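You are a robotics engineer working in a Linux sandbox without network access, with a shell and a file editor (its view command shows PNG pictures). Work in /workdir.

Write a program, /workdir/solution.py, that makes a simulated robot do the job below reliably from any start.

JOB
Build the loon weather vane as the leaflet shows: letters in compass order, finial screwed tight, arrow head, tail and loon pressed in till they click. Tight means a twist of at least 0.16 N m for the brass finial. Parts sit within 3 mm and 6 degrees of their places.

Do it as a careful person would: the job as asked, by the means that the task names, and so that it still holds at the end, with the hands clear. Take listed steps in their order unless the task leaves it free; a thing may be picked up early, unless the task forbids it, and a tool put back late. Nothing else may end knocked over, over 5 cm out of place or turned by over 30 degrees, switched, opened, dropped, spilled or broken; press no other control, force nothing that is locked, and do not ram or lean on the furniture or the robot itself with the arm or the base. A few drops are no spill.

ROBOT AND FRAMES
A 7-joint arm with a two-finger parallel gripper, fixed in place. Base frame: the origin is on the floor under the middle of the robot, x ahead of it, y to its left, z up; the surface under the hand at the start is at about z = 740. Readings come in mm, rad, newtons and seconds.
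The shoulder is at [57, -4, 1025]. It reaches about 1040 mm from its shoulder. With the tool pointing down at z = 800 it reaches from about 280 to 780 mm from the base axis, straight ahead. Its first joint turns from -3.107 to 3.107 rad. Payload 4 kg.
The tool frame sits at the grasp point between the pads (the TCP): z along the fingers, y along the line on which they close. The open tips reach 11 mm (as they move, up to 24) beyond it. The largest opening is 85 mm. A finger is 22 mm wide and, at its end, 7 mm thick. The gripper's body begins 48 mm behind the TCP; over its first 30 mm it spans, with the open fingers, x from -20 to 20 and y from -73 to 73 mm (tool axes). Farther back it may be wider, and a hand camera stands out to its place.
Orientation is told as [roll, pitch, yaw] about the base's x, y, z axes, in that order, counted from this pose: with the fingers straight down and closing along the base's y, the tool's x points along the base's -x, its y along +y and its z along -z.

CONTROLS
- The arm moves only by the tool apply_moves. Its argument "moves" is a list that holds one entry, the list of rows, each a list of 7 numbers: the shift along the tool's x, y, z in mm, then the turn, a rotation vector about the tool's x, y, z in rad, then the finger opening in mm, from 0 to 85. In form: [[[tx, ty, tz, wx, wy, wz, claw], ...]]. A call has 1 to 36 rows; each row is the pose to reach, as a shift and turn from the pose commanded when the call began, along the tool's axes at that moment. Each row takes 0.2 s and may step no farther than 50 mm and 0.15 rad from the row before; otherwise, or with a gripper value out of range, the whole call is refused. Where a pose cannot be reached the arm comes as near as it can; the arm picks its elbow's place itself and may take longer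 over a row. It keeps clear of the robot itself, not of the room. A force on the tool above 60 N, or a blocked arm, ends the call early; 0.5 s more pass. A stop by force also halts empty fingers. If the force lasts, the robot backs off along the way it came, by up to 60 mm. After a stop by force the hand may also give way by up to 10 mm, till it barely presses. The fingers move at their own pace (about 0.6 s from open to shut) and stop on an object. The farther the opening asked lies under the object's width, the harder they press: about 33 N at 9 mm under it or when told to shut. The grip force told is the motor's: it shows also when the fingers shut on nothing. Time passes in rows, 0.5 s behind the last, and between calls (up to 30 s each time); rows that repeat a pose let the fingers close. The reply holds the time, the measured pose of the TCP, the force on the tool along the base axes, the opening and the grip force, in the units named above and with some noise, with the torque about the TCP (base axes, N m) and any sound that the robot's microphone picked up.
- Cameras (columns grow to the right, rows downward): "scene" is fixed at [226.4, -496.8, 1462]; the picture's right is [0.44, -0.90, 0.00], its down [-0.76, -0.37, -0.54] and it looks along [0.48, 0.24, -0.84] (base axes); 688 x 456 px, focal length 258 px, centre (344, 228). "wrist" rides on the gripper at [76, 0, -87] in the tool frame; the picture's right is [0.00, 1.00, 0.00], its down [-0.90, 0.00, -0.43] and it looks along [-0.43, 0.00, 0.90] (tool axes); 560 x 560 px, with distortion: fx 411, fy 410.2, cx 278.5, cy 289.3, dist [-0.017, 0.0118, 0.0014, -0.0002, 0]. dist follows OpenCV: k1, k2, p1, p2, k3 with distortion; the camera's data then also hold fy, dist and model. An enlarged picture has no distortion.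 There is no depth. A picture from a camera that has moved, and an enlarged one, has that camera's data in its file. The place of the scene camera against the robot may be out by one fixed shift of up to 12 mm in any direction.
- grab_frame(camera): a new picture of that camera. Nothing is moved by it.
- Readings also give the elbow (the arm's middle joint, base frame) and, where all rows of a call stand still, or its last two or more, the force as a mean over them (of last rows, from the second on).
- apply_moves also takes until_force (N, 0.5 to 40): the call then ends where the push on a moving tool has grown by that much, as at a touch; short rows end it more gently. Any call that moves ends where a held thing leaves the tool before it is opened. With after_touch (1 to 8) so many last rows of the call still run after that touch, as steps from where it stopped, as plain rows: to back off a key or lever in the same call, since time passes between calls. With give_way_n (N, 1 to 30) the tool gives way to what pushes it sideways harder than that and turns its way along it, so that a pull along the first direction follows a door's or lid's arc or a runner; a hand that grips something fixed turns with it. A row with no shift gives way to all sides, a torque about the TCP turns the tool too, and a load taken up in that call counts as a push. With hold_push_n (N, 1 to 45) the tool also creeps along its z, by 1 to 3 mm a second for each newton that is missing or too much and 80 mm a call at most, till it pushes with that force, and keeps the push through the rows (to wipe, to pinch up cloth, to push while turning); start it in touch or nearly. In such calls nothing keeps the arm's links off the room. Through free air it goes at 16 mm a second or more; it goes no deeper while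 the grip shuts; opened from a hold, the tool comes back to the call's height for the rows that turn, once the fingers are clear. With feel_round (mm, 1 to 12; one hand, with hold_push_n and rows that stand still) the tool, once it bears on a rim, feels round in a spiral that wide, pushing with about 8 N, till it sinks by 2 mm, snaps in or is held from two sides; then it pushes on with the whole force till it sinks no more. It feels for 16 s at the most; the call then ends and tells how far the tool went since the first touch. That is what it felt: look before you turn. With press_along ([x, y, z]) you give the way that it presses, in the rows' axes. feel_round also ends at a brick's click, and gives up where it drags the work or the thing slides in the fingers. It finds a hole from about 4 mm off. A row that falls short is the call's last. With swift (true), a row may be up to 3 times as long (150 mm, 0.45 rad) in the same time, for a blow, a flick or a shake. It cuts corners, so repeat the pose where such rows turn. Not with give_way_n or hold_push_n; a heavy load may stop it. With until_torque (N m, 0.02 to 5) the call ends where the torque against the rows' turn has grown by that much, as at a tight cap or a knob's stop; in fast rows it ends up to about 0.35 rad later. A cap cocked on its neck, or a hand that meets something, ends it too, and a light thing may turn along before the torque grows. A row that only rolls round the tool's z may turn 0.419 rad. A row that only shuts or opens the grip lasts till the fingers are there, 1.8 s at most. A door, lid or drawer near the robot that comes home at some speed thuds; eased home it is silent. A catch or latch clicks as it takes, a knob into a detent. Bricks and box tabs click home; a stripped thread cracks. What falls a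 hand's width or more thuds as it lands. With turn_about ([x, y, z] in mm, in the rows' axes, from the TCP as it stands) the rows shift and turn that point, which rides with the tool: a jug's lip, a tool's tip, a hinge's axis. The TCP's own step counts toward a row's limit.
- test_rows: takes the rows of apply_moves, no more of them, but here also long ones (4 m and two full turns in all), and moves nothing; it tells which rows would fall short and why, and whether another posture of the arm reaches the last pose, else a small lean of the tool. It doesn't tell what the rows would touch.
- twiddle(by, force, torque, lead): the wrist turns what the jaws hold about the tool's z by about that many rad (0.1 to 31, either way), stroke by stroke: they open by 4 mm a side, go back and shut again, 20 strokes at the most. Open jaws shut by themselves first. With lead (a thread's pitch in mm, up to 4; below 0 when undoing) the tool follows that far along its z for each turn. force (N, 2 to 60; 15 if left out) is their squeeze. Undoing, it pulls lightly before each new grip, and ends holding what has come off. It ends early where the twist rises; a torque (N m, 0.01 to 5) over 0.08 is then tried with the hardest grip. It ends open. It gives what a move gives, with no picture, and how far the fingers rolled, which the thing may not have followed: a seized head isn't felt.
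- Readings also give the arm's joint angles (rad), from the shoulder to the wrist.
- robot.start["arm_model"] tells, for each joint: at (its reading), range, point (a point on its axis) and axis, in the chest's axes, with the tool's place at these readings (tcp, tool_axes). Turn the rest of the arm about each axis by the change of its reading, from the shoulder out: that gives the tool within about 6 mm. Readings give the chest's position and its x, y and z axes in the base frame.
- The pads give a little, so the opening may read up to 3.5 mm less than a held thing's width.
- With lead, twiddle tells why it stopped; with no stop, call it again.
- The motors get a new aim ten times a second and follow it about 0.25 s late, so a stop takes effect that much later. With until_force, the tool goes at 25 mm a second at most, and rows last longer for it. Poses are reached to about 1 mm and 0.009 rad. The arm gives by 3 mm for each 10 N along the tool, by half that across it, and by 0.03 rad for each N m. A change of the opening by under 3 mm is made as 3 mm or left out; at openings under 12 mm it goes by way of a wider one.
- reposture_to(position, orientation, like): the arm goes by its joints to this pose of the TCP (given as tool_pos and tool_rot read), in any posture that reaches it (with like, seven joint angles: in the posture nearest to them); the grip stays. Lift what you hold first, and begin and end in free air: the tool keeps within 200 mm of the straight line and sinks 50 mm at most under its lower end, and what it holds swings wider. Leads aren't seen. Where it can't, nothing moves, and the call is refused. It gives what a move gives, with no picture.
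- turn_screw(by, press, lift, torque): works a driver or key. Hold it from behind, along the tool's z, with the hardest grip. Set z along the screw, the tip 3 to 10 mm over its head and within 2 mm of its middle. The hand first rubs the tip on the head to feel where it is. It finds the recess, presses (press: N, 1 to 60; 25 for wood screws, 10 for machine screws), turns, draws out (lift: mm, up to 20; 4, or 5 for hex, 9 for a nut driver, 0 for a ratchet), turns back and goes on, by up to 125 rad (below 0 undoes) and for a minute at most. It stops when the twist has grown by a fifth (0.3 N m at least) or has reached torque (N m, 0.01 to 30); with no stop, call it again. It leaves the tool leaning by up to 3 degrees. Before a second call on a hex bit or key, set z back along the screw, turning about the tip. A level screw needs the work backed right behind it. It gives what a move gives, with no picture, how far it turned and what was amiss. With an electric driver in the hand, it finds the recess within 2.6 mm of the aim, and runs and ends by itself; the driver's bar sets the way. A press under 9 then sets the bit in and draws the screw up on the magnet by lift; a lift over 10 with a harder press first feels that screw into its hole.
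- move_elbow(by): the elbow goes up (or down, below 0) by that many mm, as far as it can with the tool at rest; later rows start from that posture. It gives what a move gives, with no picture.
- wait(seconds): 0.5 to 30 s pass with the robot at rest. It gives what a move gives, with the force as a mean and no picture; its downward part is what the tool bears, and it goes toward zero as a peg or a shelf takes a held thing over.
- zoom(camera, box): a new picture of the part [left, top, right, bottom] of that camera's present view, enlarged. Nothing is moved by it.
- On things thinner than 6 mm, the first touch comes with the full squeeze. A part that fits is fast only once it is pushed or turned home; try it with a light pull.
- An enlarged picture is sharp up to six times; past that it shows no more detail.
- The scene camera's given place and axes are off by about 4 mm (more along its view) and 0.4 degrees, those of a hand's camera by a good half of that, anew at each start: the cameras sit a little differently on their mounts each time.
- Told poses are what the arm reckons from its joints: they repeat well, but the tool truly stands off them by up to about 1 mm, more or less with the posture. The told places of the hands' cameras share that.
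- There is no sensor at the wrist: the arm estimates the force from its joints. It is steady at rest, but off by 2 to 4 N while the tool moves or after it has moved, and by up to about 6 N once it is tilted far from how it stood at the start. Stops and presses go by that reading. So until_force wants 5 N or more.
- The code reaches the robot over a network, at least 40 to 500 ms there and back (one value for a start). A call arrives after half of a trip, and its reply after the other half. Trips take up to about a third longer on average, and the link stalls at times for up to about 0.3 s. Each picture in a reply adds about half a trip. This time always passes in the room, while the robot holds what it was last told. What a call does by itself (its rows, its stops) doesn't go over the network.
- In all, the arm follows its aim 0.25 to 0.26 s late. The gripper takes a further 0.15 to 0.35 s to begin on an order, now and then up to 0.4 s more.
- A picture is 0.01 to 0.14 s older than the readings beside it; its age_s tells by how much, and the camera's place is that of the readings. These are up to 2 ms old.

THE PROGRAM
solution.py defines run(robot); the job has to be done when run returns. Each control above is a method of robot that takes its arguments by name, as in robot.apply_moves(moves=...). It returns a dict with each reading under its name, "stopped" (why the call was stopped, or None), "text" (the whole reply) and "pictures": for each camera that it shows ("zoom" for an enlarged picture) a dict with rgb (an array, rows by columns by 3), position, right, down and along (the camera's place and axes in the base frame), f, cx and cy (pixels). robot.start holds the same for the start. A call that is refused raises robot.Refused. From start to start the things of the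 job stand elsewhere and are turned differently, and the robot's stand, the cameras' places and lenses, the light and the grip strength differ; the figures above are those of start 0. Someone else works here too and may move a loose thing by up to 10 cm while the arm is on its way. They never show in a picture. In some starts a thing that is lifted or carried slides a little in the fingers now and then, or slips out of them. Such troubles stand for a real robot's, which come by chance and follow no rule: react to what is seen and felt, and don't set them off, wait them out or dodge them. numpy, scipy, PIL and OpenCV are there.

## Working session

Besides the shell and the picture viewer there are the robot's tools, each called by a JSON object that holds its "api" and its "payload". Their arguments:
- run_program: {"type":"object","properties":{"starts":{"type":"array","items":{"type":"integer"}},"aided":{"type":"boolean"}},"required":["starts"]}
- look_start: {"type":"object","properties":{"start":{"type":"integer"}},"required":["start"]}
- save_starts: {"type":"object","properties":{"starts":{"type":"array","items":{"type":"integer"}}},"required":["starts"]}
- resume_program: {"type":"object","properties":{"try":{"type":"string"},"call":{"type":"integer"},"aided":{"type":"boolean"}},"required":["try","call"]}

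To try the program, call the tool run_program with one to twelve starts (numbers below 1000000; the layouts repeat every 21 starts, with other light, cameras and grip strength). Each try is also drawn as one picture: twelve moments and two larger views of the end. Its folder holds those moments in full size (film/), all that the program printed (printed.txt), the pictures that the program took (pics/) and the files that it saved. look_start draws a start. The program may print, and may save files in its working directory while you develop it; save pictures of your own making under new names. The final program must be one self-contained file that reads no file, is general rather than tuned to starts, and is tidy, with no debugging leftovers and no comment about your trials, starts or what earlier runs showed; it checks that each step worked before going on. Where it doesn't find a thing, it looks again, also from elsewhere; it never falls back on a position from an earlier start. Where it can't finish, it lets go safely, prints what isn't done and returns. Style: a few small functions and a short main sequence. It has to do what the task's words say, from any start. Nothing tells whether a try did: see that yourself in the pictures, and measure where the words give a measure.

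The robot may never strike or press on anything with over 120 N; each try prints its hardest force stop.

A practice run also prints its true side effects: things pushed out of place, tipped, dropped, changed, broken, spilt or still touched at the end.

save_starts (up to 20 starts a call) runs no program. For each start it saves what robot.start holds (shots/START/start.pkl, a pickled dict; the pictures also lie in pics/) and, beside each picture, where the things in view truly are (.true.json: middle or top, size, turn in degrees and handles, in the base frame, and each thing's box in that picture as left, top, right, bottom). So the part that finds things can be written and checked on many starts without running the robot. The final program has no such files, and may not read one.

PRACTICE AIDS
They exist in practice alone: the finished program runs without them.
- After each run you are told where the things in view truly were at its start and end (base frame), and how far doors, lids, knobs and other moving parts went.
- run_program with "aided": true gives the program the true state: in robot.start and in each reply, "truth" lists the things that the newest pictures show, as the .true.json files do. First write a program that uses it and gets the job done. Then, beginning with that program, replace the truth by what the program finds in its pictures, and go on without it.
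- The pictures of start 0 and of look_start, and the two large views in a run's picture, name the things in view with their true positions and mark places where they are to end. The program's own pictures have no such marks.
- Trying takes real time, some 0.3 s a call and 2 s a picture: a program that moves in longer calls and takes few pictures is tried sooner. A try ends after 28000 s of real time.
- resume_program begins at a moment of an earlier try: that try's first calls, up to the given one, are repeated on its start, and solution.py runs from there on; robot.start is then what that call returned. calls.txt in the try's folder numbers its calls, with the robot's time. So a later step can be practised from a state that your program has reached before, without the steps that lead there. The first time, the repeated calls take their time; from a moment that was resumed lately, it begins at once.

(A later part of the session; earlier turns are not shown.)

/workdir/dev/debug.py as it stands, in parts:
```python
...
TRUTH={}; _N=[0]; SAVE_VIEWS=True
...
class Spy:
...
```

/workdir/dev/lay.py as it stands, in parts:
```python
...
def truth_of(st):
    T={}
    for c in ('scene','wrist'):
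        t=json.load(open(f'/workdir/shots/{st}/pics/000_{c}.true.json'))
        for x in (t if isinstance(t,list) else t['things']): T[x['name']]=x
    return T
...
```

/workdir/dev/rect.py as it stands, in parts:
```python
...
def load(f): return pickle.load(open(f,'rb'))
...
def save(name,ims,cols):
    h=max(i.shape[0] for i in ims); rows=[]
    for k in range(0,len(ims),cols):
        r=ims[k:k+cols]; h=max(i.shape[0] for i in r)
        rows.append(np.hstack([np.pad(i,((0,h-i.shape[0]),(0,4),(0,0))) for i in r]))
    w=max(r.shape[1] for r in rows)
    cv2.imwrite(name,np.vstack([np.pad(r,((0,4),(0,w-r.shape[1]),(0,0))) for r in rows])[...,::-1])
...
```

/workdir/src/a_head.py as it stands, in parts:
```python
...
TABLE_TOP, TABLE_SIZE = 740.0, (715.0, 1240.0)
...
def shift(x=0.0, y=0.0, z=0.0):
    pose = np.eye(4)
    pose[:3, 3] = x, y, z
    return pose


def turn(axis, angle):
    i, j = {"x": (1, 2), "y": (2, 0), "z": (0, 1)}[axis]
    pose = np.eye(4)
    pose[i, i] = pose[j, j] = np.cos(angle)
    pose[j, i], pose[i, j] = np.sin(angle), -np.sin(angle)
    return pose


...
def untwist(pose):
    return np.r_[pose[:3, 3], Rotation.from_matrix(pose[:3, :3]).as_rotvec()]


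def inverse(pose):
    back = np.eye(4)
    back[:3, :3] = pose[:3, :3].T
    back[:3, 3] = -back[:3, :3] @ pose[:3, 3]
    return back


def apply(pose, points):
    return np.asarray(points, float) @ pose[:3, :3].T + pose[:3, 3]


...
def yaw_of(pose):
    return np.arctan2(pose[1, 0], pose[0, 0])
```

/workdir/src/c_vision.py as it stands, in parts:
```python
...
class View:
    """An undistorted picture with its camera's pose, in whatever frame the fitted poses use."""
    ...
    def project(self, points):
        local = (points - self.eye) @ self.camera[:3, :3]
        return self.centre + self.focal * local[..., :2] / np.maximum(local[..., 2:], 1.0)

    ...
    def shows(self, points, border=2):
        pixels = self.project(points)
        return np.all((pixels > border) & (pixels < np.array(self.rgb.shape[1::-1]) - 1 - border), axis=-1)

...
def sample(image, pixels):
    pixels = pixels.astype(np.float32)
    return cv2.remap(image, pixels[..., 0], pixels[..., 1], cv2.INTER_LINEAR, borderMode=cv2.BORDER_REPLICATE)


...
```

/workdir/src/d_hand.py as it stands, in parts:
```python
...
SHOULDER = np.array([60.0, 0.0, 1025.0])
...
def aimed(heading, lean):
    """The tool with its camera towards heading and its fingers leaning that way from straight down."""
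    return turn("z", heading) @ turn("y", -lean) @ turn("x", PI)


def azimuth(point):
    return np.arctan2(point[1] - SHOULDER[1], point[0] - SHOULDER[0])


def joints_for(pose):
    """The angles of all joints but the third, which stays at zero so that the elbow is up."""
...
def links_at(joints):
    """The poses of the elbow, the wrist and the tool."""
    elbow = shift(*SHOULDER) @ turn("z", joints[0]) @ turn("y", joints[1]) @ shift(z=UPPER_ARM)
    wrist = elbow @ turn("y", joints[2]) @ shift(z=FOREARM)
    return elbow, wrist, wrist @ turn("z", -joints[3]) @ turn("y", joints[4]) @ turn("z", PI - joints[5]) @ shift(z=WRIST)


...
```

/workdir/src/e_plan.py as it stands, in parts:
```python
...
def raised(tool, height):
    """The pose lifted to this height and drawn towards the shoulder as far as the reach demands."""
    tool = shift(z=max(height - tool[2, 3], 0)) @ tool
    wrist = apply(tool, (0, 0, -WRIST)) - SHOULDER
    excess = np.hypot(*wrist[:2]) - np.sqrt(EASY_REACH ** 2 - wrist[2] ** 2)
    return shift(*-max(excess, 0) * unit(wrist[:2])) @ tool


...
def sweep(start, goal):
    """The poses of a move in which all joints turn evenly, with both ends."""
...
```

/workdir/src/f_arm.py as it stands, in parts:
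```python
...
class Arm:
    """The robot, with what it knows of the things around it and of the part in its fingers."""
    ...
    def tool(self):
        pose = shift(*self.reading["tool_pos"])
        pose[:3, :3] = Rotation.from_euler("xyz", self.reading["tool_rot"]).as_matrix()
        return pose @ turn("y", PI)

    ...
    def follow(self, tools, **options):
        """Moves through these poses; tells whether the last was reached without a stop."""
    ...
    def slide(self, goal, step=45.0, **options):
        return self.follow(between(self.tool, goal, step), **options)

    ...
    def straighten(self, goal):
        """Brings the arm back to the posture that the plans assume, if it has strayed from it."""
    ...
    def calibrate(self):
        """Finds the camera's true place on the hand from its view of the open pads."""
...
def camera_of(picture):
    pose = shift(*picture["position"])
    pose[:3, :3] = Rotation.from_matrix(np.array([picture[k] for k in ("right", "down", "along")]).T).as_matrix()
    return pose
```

```bash
cd /workdir; cat dev/debug.py dev/x1.py dev/build.sh dev/lay.py dev/p1.py dev/mont.py; ls runs; ls runs/011_start2 | head -20; ls shots/2 shots/2/pics
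```

```text
# ---- development only
import pickle as _pk, time as _tm
np.set_printoptions(precision=2,suppress=True,linewidth=190)
TN={'mast':'weather vane mast','large ball':'large copper ball','cross':'compass cross','N':'north letter','E':'east letter','S':'south letter','W':'west letter','small ball':'small copper ball','sleeve':'long brass sleeve','shaft':'arrow shaft','ring':'white bearing ring','finial':'brass finial','tail':'arrow tail','loon':'loon figure','head':'arrow head','leaflet':'leaflet'}
TRUTH={}; _N=[0]; SAVE_VIEWS=True
def true_pose(n):
    t=TRUTH[TN[n]]; R=turn('z',np.radians(t['yaw']))
    if t['tilt']>60: R=R@(turn('y',PI/2) if n=='finial' else turn('x',PI/2))
    elif n=='head': R=R@turn('y',np.radians(t['tilt']))
    return shift(*t['centre'])@R@shift(*-SHAPES[n].middle)
def _name(shape): return next((n for n,s in SHAPES.items() if s is shape),'other')
_fit=fit
def fit(shape,pose,views,spread,axes=np.eye(3)):
    P,q=_fit(shape,pose,views,spread,axes); n=_name(shape); _N[0]+=1
    d=axes.T@(apply(P,shape.middle)-apply(pose,shape.middle)); w=np.degrees(axes.T@Rotation.from_matrix(P[:3,:3]@pose[:3,:3].T).as_rotvec())
    t=TRUTH.get(TN.get(n))
    print(f'  fit{_N[0]:03d} {n} q={q:.2f} d={d} w={w} at={apply(P,shape.middle)} yaw={np.degrees(yaw_of(P)):.1f}', f"true={t['centre']} {t['yaw']} {t['tilt']}" if t else '')
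    if SAVE_VIEWS:
        v=views[0]; im=np.ascontiguousarray((255*(v.rgb/255.)**(1/1.3)).astype(np.uint8)); p,_=outline(shape,P,v,700)
        for u in v.project(apply(P,p)): cv2.circle(im,tuple(np.round(u*8).astype(int)),5,(0,255,0),-1,cv2.LINE_AA,3)
        tag=f"f{_N[0]:03d}_{n.replace(' ','')}"
        cv2.imwrite(tag+'.jpg',im[...,::-1])
        _pk.dump(dict(name=n,pose=pose,result=P,spread=spread,axes=axes,truth=t,views=[(cv2.imencode('.png',v.rgb)[1],v.camera,v.focal,v.centre,v.screens.astype(np.float32)) for v in views]),open(tag+'.pkl','wb'))
    return P,q
class Spy:
    def __init__(s,robot):
        s._r=robot; s.start=robot.start; s.Refused=robot.Refused; s._n=0; s._note(robot.start)
    def _note(s,r):
        for t in r.get('truth') or []: TRUTH[t['name']]=t
    def __getattr__(s,k):
        f=getattr(s._r,k)
        def call(**kw):
            r=f(**kw); s._note(r); s._n+=1
            if 'tool_pos' in r:
                rows=kw.get('moves',[[]])[0]; opts={a:b for a,b in kw.items() if a not in('moves','like','position','orientation')}
                head=r['text'].split('clock')[0].strip()[:260].replace('\n',' ')
                extra={a:b for a,b in r.items() if a not in ('stopped','text','clock','tool_pos','tool_rot','contact_force','ft_torque','grip_width','grasp_force','joint angles','elbow','truth','pictures','chest position','chest axes','mean force') and not a.startswith('joints allow')}
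                print(f"#{s._n} t={r['clock']:.0f} {k[:7]} n={len(rows)} {opts or ''} p={np.array(r['tool_pos'])} F={np.array(r['contact_force'])} T={np.array(r['ft_torque'])} g={r['grip_width']}/{r['grasp_force']} q={np.array(r['joint angles'])}",r['stopped'] or '',head,extra or '')
            return r
        return call
def aided_things(arm,table,leaflet):
    for n in TN:
        if TN[n] in TRUTH:
            P=true_pose(n)
            if n not in('finial','head','tail','loon','N','E','S','W') and P[2,3]<745: P[2,3]=TABLE_TOP
            arm.things[n]=P
    for n in 'NESW':
        if arm.things[n][2,3]<780: arm.things[n][2,3]=764; arm.things['letter stand:'+n]=arm.things[n].copy()
    for n in ORNAMENT_PLACES:
        if arm.things[n][2,3]<800:
            arm.things[n][2,3]=786; arm.things['ornament stand:'+n]=shift(*arm.things[n][:3,3])@turn('z',yaw_of(arm.things[n]))
    arm.things['table']=shift(table[0],table[1],TABLE_TOP)@turn('z',table[2])
    arm.things['leaflet']=shift(leaflet[0],leaflet[1],TABLE_TOP)@turn('z',np.radians(leaflet[2]))
_choose=choose_grasp
def choose_grasp(things,name,*a,**k):
    t=_tm.process_time(); r=_choose(things,name,*a,**k)
    if r[1] is not None:
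        g=r[1].tool; z=(r[2]@g)[:3]
        print(f'PLAN {name} cost={r[0]:.2f} at={g[:3,3]} lean={np.degrees(np.arcsin(z[2,0])):.0f} qpick={joints_for(r[2]@g)} qplace={joints_for(r[3]@g)} cpu={_tm.process_time()-t:.1f}')
    else: print('PLAN',name,'none')
    return r
def run(robot):
    arm=Arm(Spy(robot))
    aided_things(arm,(599,251,0),(821,154,-90))
    print('cal',arm.calibrate(),untwist(arm.mount))
    arm.slide(shift(z=60)@arm.tool)
    arm.straighten(raised(shift(*arm.tool[:3,3])@aimed(azimuth(arm.tool[:3,3]),0),0))
    for n in ('large ball','cross'): print('LEFT',n,thread_on(arm,n))
    for n in 'WSEN': print('LEFT',n,plug_in(arm,n,'cross',socket_seat(0,n)))
    for n in ('small ball','sleeve','shaft','ring'): print('LEFT',n,thread_on(arm,n))
#!/bin/bash
# build.sh [extra dev files...]
cd /workdir
{ cat src/[a-z]_*.py; for f in "$@"; do echo; cat dev/$f.py; done; } > solution.py
python -m py_compile solution.py && wc -l solution.py
from lib import *
import json
def truth_of(st):
    T={}
    for c in ('scene','wrist'):
        t=json.load(open(f'/workdir/shots/{st}/pics/000_{c}.true.json'))
        for x in (t if isinstance(t,list) else t['things']): T[x['name']]=x
    return T
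if __name__=='__main__':
  ims=[]
  for st in range(20):
    T=truth_of(st); s=load(f'/workdir/shots/{st}/start.pkl')
    extra=[n for n in T if n not in TN.values()]
    print(st,len(T),[(n,T[n]['centre'],T[n]['yaw']) for n in extra if 'letter holder'!=n], T['weather vane mast']['centre'][:2],T['weather vane mast']['yaw'])
    im=rect(s['pictures']['scene'],[0,0,740],[0,-1,0],[1,0,0],(-1100,1100),(-100,1300),s=0.22,grid=100000)
    im=np.ascontiguousarray(im)
    for r in (0,733): cv2.circle(im,(int(1100*.22),int(1240*.22)),max(3,int(r*.22)),(255,0,0),1)
    cv2.putText(im,str(st),(5,20),0,0.7,(255,0,0),2)
    ims.append(im)
  save('../v/m.png',ims,4)
from lay import *
exec(open('debug.py').read())
TRUTH.update(truth_of(2))
class A: things={}
aided_things(A,(599,251,0),(821,154,-90)); th=A.things
print({n:len(s.points) for n,s in SHAPES.items()})
def th_on(name):
    mast=th['mast']; seats=[mast @ shift(z=STACK[name]) @ turn("z", k * PI / 12) for k in range(0, 24, 6 if name == "cross" else 1)]
    c,g,p,s=choose_grasp(th,name,seats,MAST_TOP-STACK[name]+12); th[name]=s if s is not None else seats[0]
for n in ('large ball','cross'): th_on(n)
for n in 'WSEN':
    s=th['cross']@socket_seat(0,n); choose_grasp(th,n,[s],26); th[n]=s
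for n in ('small ball','sleeve','shaft','ring'): th_on(n)
import sys,numpy as np
from PIL import Image,ImageDraw
import os
out=sys.argv[1]; cols=int(sys.argv[2]); sz=int(sys.argv[3]); fs=sys.argv[4:]
rows=(len(fs)+cols-1)//cols
M=Image.new('RGB',(cols*sz,rows*sz))
for i,f in enumerate(fs):
    im=Image.open(f).convert('RGB'); k=sz/max(im.size); im=im.resize((int(im.width*k),int(im.height*k)),Image.LANCZOS)
    ImageDraw.Draw(im).text((3,3),os.path.basename(f)[:-4],fill=(255,0,0))
    M.paste(im,((i%cols)*sz,(i//cols)*sz))
M.save(out)
002_start1
003_start2
004_start2
005_start2
006_start0
007_start2
008_start2
009_start0
009_start11
009_start13
009_start2
010_start2
011_start2
calls.txt
f001_other.jpg
f001_other.pkl
f002_largeball.jpg
f002_largeball.pkl
f003_largeball.jpg
f003_largeball.pkl
f004_mast.jpg
f004_mast.pkl
f005_largeball.jpg
f005_largeball.pkl
f006_largeball.jpg
f006_largeball.pkl
f007_cross.jpg
f007_cross.pkl
f008_cross.jpg
f008_cross.pkl
f009_mast.jpg
f009_mast.pkl
f010_cross.jpg
shots/2:
pics
start.pkl

shots/2/pics:
000_scene.json
000_scene.png
000_scene.true.json
000_wrist.json
000_wrist.png
000_wrist.true.json
```

View /workdir/start0/pics/000_scene.png

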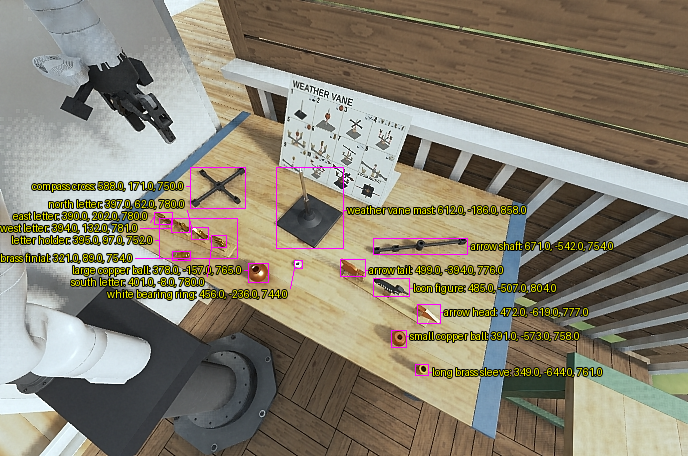

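View /workdir/start0/pics/000_wrist.png

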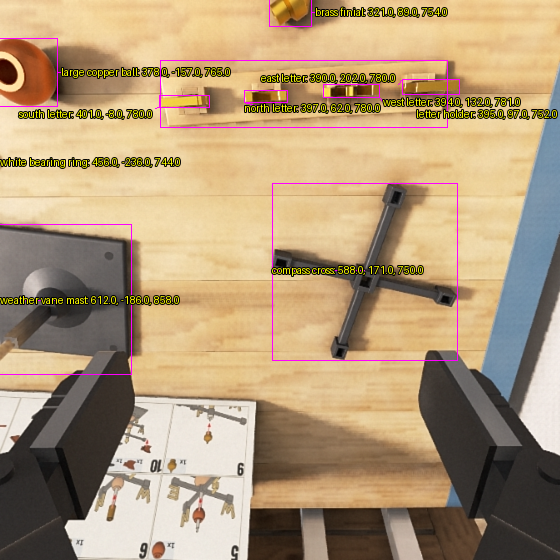

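```bash
cd /workdir; python dev/mont.py v/m.png 5 400 $(for i in $(seq 0 19); do echo shots/$i/pics/000_scene.png; done); python - <<'E'
from PIL import Image
im=Image.open('/workdir/v/m.png'); W=Image.new('RGB',(2000,4*266))
for r in range(4): W.paste(im.crop((0,r*400,2000,r*400+266)),(0,r*266))
W.save('/workdir/v/m.png')
E
cat dev/lib.py
```

```text
import pickle,glob,os,time
for f in sorted(glob.glob('/workdir/src/[a-y]_*.py')): exec(compile(open(f).read(),f,'exec'))
from rect import load,save,rect
def cam_of(pic):
    c=np.eye(4); c[:3,:3]=Rotation.from_matrix(np.array([pic['right'],pic['down'],pic['along']]).T).as_matrix(); c[:3,3]=pic['position']; return c
def view_of(d,corr=np.eye(4)):
    pic=d['pic']; return View(pic['rgb'],cam_of(pic)@corr,pic['f'],(pic['cx']-0.5,pic['cy']-0.5))
TN={'mast':'weather vane mast','large ball':'large copper ball','cross':'compass cross','N':'north letter','E':'east letter','S':'south letter','W':'west letter','small ball':'small copper ball','sleeve':'long brass sleeve','shaft':'arrow shaft','ring':'white bearing ring','finial':'brass finial','tail':'arrow tail','loon':'loon figure','head':'arrow head'}
def true_pose(truth,n,flip=1):
    t=truth[TN[n]]; R=turn('z',np.radians(t['yaw']))
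    if t['tilt']>60: R=R@(turn('y',PI/2) if n=='finial' else turn('x',flip*PI/2))
    elif n=='head': R=R@turn('y',np.radians(t['tilt']))
    return shift(*t['centre'])@R@shift(*-SHAPES[n].middle)
def overlay(view,shape,pose,k=1,gain=1.2,img=None):
    im=(255*(view.rgb/255.)**(1/gain)).astype(np.uint8) if img is None else img
    if k!=1 and img is None: im=cv2.resize(im,None,fx=k,fy=k,interpolation=cv2.INTER_CUBIC)
    im=np.ascontiguousarray(im)
    p,_=outline(shape,pose,view,1200)
    for u in (view.project(apply(pose,p))+0.5)*k-0.5: cv2.circle(im,tuple(np.round(u*8).astype(int)),5,(0,255,0),-1,cv2.LINE_AA,3)
    return im
np.set_printoptions(precision=3,suppress=True,linewidth=170)
```

View /workdir/v/m.png

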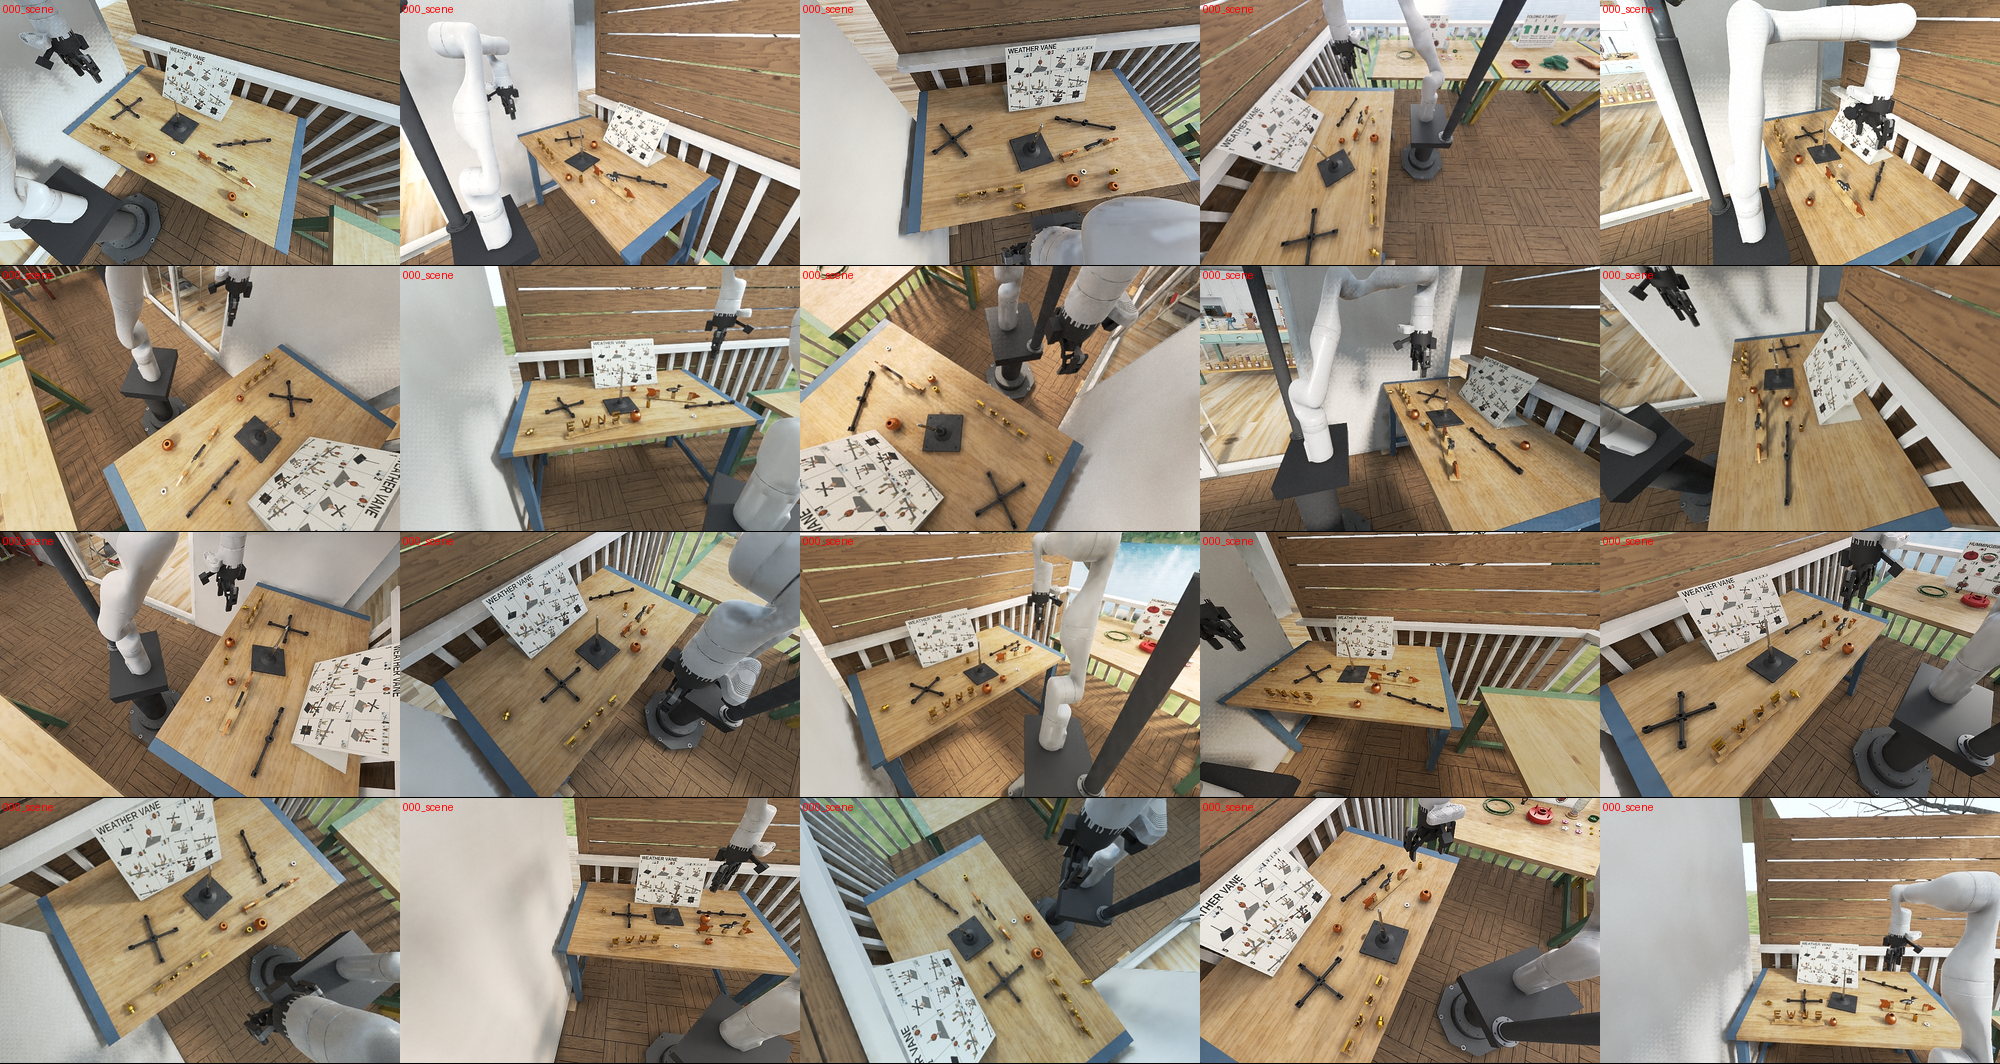

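```bash
cd /workdir/dev; cat > tb.py <<'E'
from lay import *
def start_views(st):
    s=load(f'/workdir/shots/{st}/start.pkl')
    return [View(p['rgb'],camera_of(p),p['f'],(p['cx'],p['cy'])) for p in s['pictures'].values()]
def colours(view):
    hsv=cv2.cvtColor(cv2.GaussianBlur(view.rgb,(0,0),1).astype(np.float32)/255,cv2.COLOR_RGB2HSV)
    return hsv
CELL=10
xs,ys=np.meshgrid(np.arange(-400,1400,CELL),np.arange(-1300,1300,CELL),indexing='ij')
G=np.stack([xs,ys,np.full(xs.shape,740.)],-1)
if __name__=='__main__':
  ims=[]
  for st in range(20):
    V=start_views(st)
    im=np.zeros((*xs.shape,3),np.uint8); cl=im.copy()
    for v in V:
        ok=v.shows(G); px=v.project(G)
        rgb=sample(v.rgb,px); h,s,val=sample(colours(v),px).transpose(2,0,1)
        wood=(h>28)&(h<60)&(s>.18)&(val>.35); blue=(h>190)&(h<230)&(s>.25)
        im[ok]=rgb[ok]; cl[ok&wood,0]+=120; cl[ok&blue,2]+=120; cl[ok,1]+=30
    ims.append(np.concatenate([im[::-1,::-1],cl[::-1,::-1]],0))
  save('../v/m.png',ims,7)
E
python tb.py
```

```text
(no output)
```

View /workdir/v/m.png

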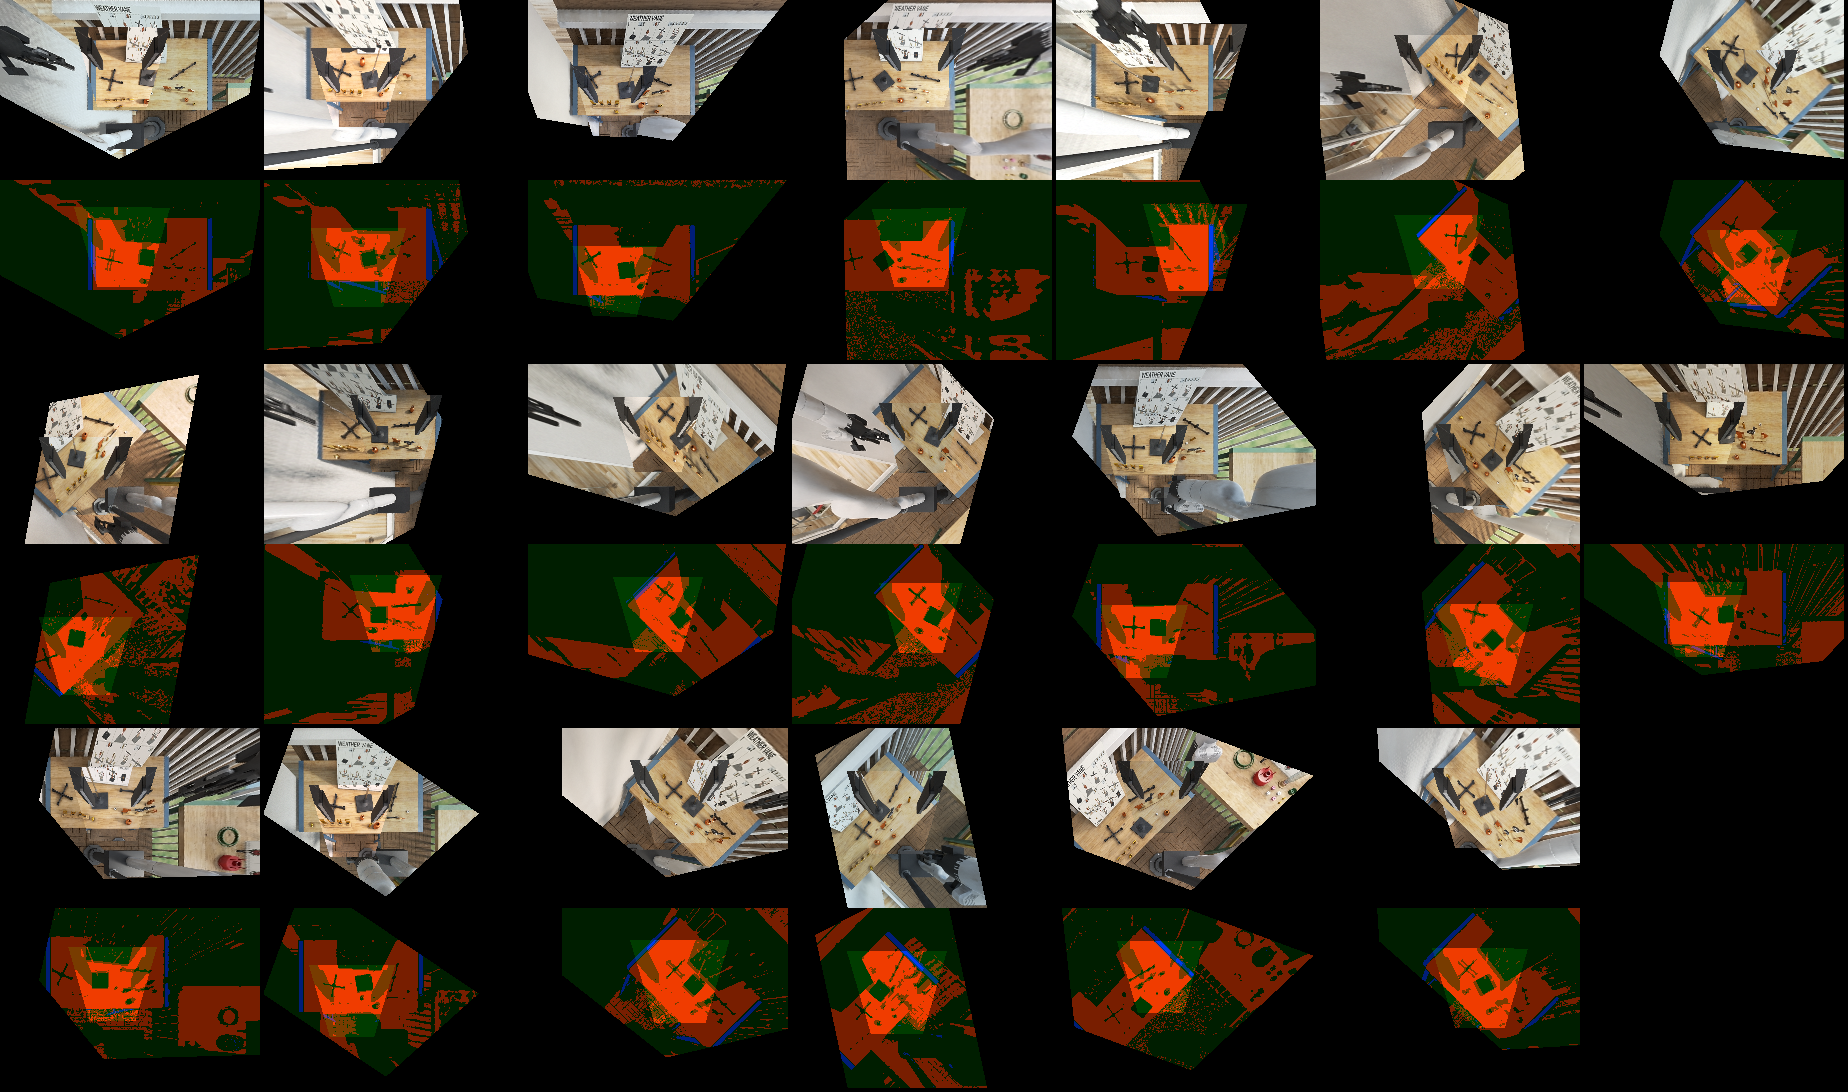

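```bash
cd /workdir; cat > src/g_find.py <<'E'
# ---------------------------------------------------------------- finding things

def grid_on(pose, half_x, half_y, cell):
    """Points in rows along the pose's x and columns along its y."""
    xs, ys = np.meshgrid(np.arange(-half_x, half_x + 1, cell), np.arange(-half_y, half_y + 1, cell), indexing="ij")
    return apply(pose, np.stack([xs, ys, 0 * xs], -1))


def table_colours(view):
    """Where the picture shows the table's light wood and where the blue strips on its ends."""
    hue, saturation, value = cv2.split(cv2.cvtColor(cv2.blur(view.rgb, (3, 3)) / np.float32(255), cv2.COLOR_RGB2HSV))
    wood = (hue > 28) & (hue < 60) & (saturation > 0.18)
    wood &= value > 0.55 * np.percentile(value * wood, 98)
    return np.dstack([wood, (hue > 190) & (hue < 235) & (saturation > 0.18)]).astype(np.float32)


def find_table(views):
    """The pose of the table's top: x points away from the robot, y to the end that stands at the wall."""
    cell, half = 10, np.array(TABLE_SIZE) / 2
    x, y = np.abs(grid_on(np.eye(4), *(half // cell * cell + 50), cell)[..., :2]).transpose(2, 0, 1)
    top = (x < half[0]) & (y < half[1])
    strips = top & (y > half[1] - 44)
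    pattern = np.dstack([np.where(top & ~strips, 1, -2), np.where(strips, 5, -1)]).astype(np.float32)
    colours, trials = [table_colours(view) for view in views], []
    for yaw in np.radians(np.arange(-60, 61, 1.5)):
        grid = grid_on(turn("z", yaw) @ shift(700, 0, TABLE_TOP), 700, 1200, cell)
        seen = sum(view.shows(grid)[..., None] * (sample(colour, view.project(grid)) - np.float32([0.3, 0.1]))
                   for view, colour in zip(views, colours))
        scores = cv2.matchTemplate(seen, pattern, cv2.TM_CCORR)
        middle = np.unravel_index(scores.argmax(), scores.shape) + np.array(x.shape) // 2
        trials.append((scores.max(), shift(*grid[tuple(middle)]) @ turn("z", yaw)))
    return max(trials, key=lambda trial: trial[0])[1]


E
cd dev; cat > tb2.py <<'E'
from tb import *
ims=[]; R={}
for st in range(20):
    V=start_views(st); t=time.time(); P=find_table(V); R[st]=P
    sh=apply(inverse(P),SHOULDER); m=apply(inverse(P),truth_of(st)['weather vane mast']['centre'])
    print(st,P[:2,3],round(np.degrees(yaw_of(P)),1),'shoulder',sh[:2],'mast',m[:2],round(time.time()-t,2))
    g=grid_on(P,450,750,5); im=np.zeros((*g.shape[:2],3),np.uint8)
    for v in V:
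        ok=v.shows(g); im[ok]=sample(v.rgb,v.project(g))[ok]
    im=np.ascontiguousarray(im[::-1,::-1]); cv2.rectangle(im,(26,18),(274,162),(255,0,0),1); ims.append(im)
save('../v/m.png',ims,5)
E
python tb2.py
```

```text
0 [ 650. -210.] 0.0 shoulder [-590.  210.] mast [-38.  24.] 1.14
1 [740. 250.] 0.0 shoulder [-680. -250.] mast [-140.  -21.] 1.01
2 [590. 240.] 0.0 shoulder [-530. -240.] mast [-98.  65.] 1.06
3 [640. 290.] 0.0 shoulder [-580. -290.] mast [-57.  89.] 1.11
4 [600. 340.] 0.0 shoulder [-540. -340.] mast [-57.   0.] 1.11
5 [ 629.325 -318.198] -45.0 shoulder [-627.574 -177.574] mast [-6.027 23.952] 1.02
6 [ 678.823 -452.548] -45.0 shoulder [-757.574 -117.574] mast [-102.086   71.224] 1.07
7 [448.911 414.944] 46.5 shoulder [-568.699   -3.522] mast [81.381 78.483] 1.13
8 [676.364 147.756] 1.5 shoulder [-620.021 -131.571] mast [  7.142 -18.949] 1.1
9 [ 629.325 -346.482] -45.0 shoulder [-647.574 -157.574] mast [-69.867  89.207] 1.05
10 [ 721.249 -183.848] -45.0 shoulder [-597.574 -337.574] mast [-77.85    2.545] 1.09
11 [630. 280.] 0.0 shoulder [-570. -280.] mast [-71.  -3.] 1.06
12 [ 537.401 -509.117] -45.0 shoulder [-697.574   22.426] mast [-140.373  -15.757] 1.08
13 [ 740. -120.] 0.0 shoulder [-680.  120.] mast [-61. -15.] 1.28
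14 [750. 220.] 0.0 shoulder [-690. -220.] mast [-85.  78.] 1.79
15 [690. 330.] 0.0 shoulder [-630. -330.] mast [-58. -32.] 1.26
16 [ 622.254 -353.553] -45.0 shoulder [-647.574 -147.574] mast [-6.228 -9.688] 1.34
17 [466.69  509.117] 45.0 shoulder [-647.574  -72.426] mast [   0.843 -133.945] 1.07
18 [537.401 593.97 ] 45.0 shoulder [-757.574  -82.426] mast [-208.859  -10.302] 1.1
19 [ 657.609 -403.051] -45.0 shoulder [-707.574 -137.574] mast [-71.885  11.626] 1.05
```

View /workdir/v/m.png

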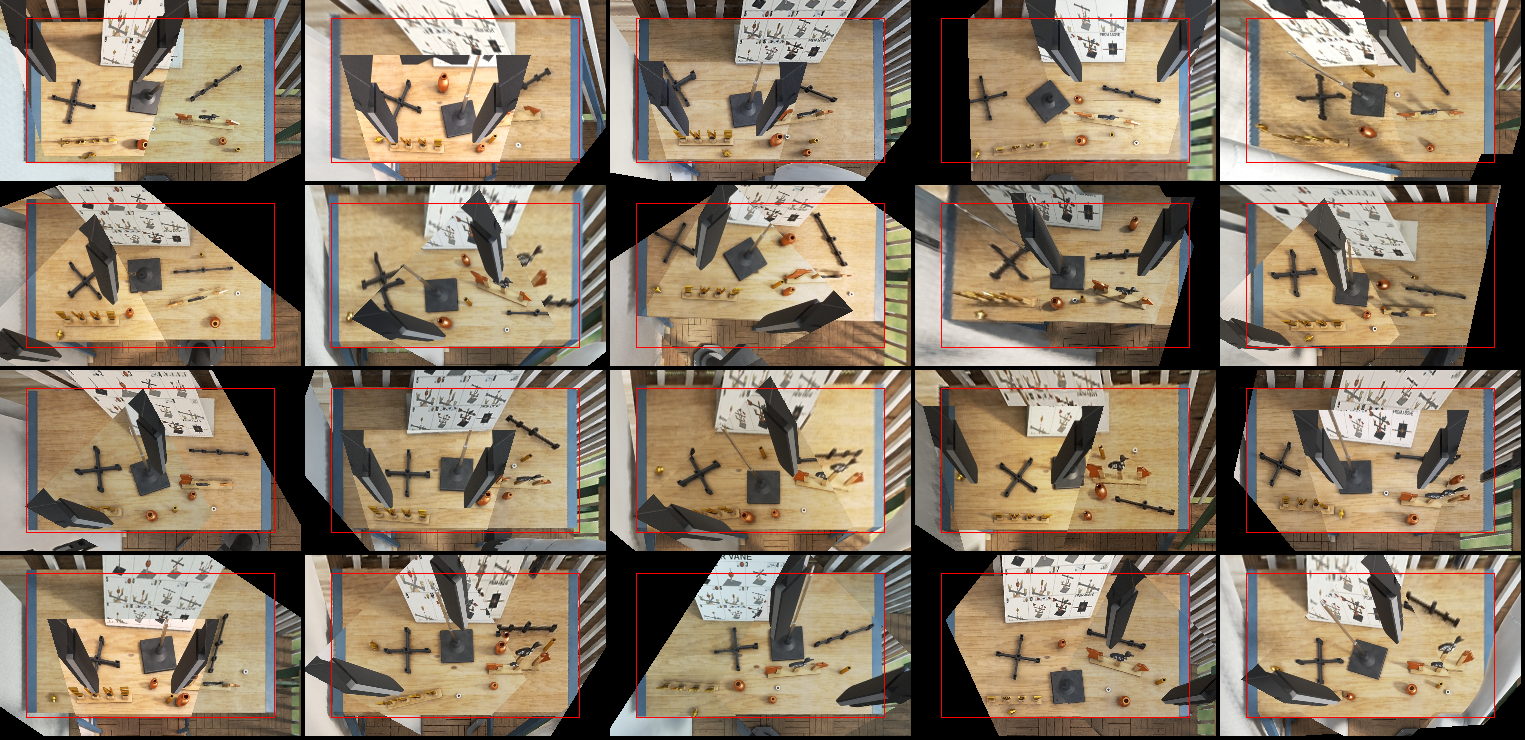

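```bash
cd /workdir; cat > dev/x2.py <<'E'
def lookout(point):
    heading, reach = azimuth(point), np.linalg.norm((point - SHOULDER)[:2])
    radius = np.clip(reach - 260, 290, 480)
    lean = 0.446 + np.arctan2(reach - radius + 15, 1310 - point[2])
    return shift(*SHOULDER[:2], 1200) @ turn("z", heading) @ shift(radius) @ aimed(0, lean)
def run(robot):
    global SAVE_VIEWS
    SAVE_VIEWS=False
    arm=Arm(Spy(robot))
    print('cal',arm.calibrate(),untwist(arm.mount))
    V=[View(p['rgb'],camera_of(p),p['f'],(p['cx'],p['cy'])) for p in robot.start['pictures'].values()]
    table=find_table(V); out=[]
    arm.slide(raised(arm.tool,1150))
    ys=[-450,-150,150,450]
    if apply(inverse(table),arm.tool[:3,3])[1]>0: ys=ys[::-1]
    for y in ys:
        goal=lookout(apply(table,(-90,y,0)))
        if y==ys[0]: arm.straighten(links_at(joints_for(arm.tool))[2])
        arm.follow(sweep(arm.tool,goal)); arm.straighten(goal)
        tiles=[]
        for i in range(3):
            for j in range(3):
                p=robot.zoom(camera='wrist',box=[j*560/3,i*560/3,(j+1)*560/3,(i+1)*560/3])['pictures']['zoom']
                tiles.append((cv2.imencode('.png',p['rgb'])[1],p['f'],p['cx'],p['cy']))
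        out.append(dict(camera=arm.tool@arm.mount,tool=arm.tool,width=arm.width,tiles=tiles))
    _pk.dump(dict(views=out,truth=TRUTH,table=table,mount=arm.mount),open('survey.pkl','wb'))
    print('.'*2100)
E
sed -i "s/    print('.'\*2100)//" dev/x2.py; dev/build.sh debug x2; df -h /workdir | tail -1
```

```text
943 solution.py
/dev/vda        252G  2.1G   80G   3% /
```

{"api": "run_program", "payload": {"starts": [0], "aided": true}}

```text
start 0: the program ran to its end; ended at 30 s after 45 calls; force stops 0; side effects: none; picture: runs/012_start0/film.png
truly, at the start (base frame, mm): weather vane mast middle [612.0, -186.0, 858.0], turned -98.0 degrees; large copper ball middle [378.0, -157.0, 765.0], turned 32.0 degrees; compass cross middle [588.0, 171.0, 750.0], turned 76.0 degrees; north letter middle [397.0, 62.0, 780.0], turned -87.0 degrees; east letter middle [390.0, 202.0, 780.0], turned -87.0 degrees; south letter middle [401.0, -8.0, 780.0], turned -87.0 degrees; west letter middle [394.0, 132.0, 781.0], turned -87.0 degrees; small copper ball middle [391.0, -573.0, 758.0], turned 127.0 degrees; long brass sleeve middle [349.0, -644.0, 761.0], turned -143.0 degrees; arrow shaft middle [671.0, -542.0, 754.0], turned 123.0 degrees; white bearing ring middle [456.0, -236.0, 744.0], turned -138.0 degrees; brass finial middle [321.0, 89.0, 754.0], turned 122.0 degrees; arrow head middle [472.0, -619.0, 777.0], turned -97.0 degrees; loon figure middle [485.0, -507.0, 804.0], turned -97.0 degrees; arrow tail middle [499.0, -394.0, 776.0], turned -97.0 degrees; letter holder middle [395.0, 97.0, 752.0], turned -87.0 degrees
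truly, at the end (base frame, mm): weather vane mast middle [612.0, -186.0, 858.0], turned -98.0 degrees; compass cross middle [588.0, 171.0, 750.0], turned 76.0 degrees; small copper ball middle [391.0, -573.0, 758.0], turned 127.0 degrees; long brass sleeve middle [349.0, -644.0, 761.0], turned -143.0 degrees; arrow shaft middle [671.0, -542.0, 754.0], turned 123.0 degrees; white bearing ring middle [456.0, -236.0, 744.0], turned -138.0 degrees; brass finial middle [321.0, 89.0, 754.0], turned 122.0 degrees; arrow head middle [472.0, -619.0, 777.0], turned -97.0 degrees; loon figure middle [485.0, -507.0, 804.0], turned -97.0 degrees; arrow tail middle [499.0, -394.0, 776.0], turned -97.0 degrees
  fit001 other q=0.88 d=[-1.17  0.2   0.28] w=[-0. -0.  0.] at=[ 469.73   71.   1102.78] yaw=-180.0 
cal True [ 74.31   0.28 -86.72  -0.35  -0.35   1.54]
#3 t=3 apply_m n=2  p=[ 470.8   70.2 1150. ] F=[ 0.6 -0.1  0.1] T=[-0.07  0.16 -0.05] g=85.2/0.1 q=[-0.58  0.57 -1.45  1.21  0.58  1.8   2.45]   
#4 t=7 repostu n=0  p=[ 470.5   70.3 1149.8] F=[-0.4 -0.8 -0.1] T=[-0.13 -0.05 -0.1 ] g=85.2/0.0 q=[ 0.14  0.25 -0.04  1.24  0.01  1.66  2.97]   
#5 t=13 apply_m n=23  p=[ 325.8  127.1 1201.1] F=[ 0.5 -0.7  0.6] T=[0.16 0.18 0.21] g=85.2/0.2 q=[-0.08 -0.68 -0.09  2.11 -0.5   0.91  0.56]   
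#6 t=15 repostu n=0  p=[ 325.6  127.4 1200.1] F=[ 0.6 -0.4  0.1] T=[-0.07  0.09  0.06] g=85.2/0.0 q=[ 0.44 -0.66  0.01  2.11 -0.01  0.8   0.02]   
#7 t=19 apply_m n=6  p=[ 347.7  -35.3 1200. ] F=[2.3 0.8 0.7] T=[-0.41  0.21 -0.08] g=85.2/0.1 q=[ 0.05 -0.64  0.05  2.06  0.15  0.9  -0.16]   
#8 t=24 apply_m n=6  p=[ 347.5 -207.4 1200.2] F=[2.1 0.  0.1] T=[-0.09  0.12 -0.05] g=85.2/0.2 q=[-0.27 -0.52  0.15  2.08  0.34  0.71 -0.35]   
#9 t=28 apply_m n=6  p=[ 349.6 -383.6 1199.8] F=[ 2.2 -0.4  1. ] T=[-0.1   0.03 -0.12] g=85.2/0.0 q=[-0.45 -0.24  0.36  2.02  0.43  0.36 -0.4 ]
```

```bash
cd /workdir; python - <<'E'
s=open('dev/debug.py').read()
s=s.replace("TRUTH={};","_print=print\ndef log(*a):\n    with open('log.txt','a') as f: _print(*a,file=f)\nTRUTH={};")
s=s.replace("    print(f'  fit","    log(f'  fit").replace('                print(f"#','                log(f"#').replace("        print(f'PLAN","        log(f'PLAN").replace("else: print('PLAN'","else: log('PLAN'")
open('dev/debug.py','w').write(s)
E
sed -i "s/print('cal'/log('cal'/" dev/x2.py; dev/build.sh debug x2; ls -la runs/012_start0 | head -20
```

```text
946 solution.py
total 16432
drwxr-xr-x  4 agent agent     4096 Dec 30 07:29 .
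drwxr-xr-x 16 agent agent     4096 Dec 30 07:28 ..
-rw-r--r--  1 agent agent      713 Jan  1  1970 calls.txt
drwxr-xr-x  2 agent agent     4096 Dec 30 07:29 film
-rw-r--r--  1 agent agent  1533445 Jan  1  1970 film.png
drwxr-xr-x  2 agent agent     4096 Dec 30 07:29 pics
-rw-r--r--  1 agent agent     1173 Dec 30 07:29 printed.txt
-rw-r--r--  1 agent agent    45547 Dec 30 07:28 solution.py
-rw-r--r--  1 agent agent 15215458 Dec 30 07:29 survey.pkl
```

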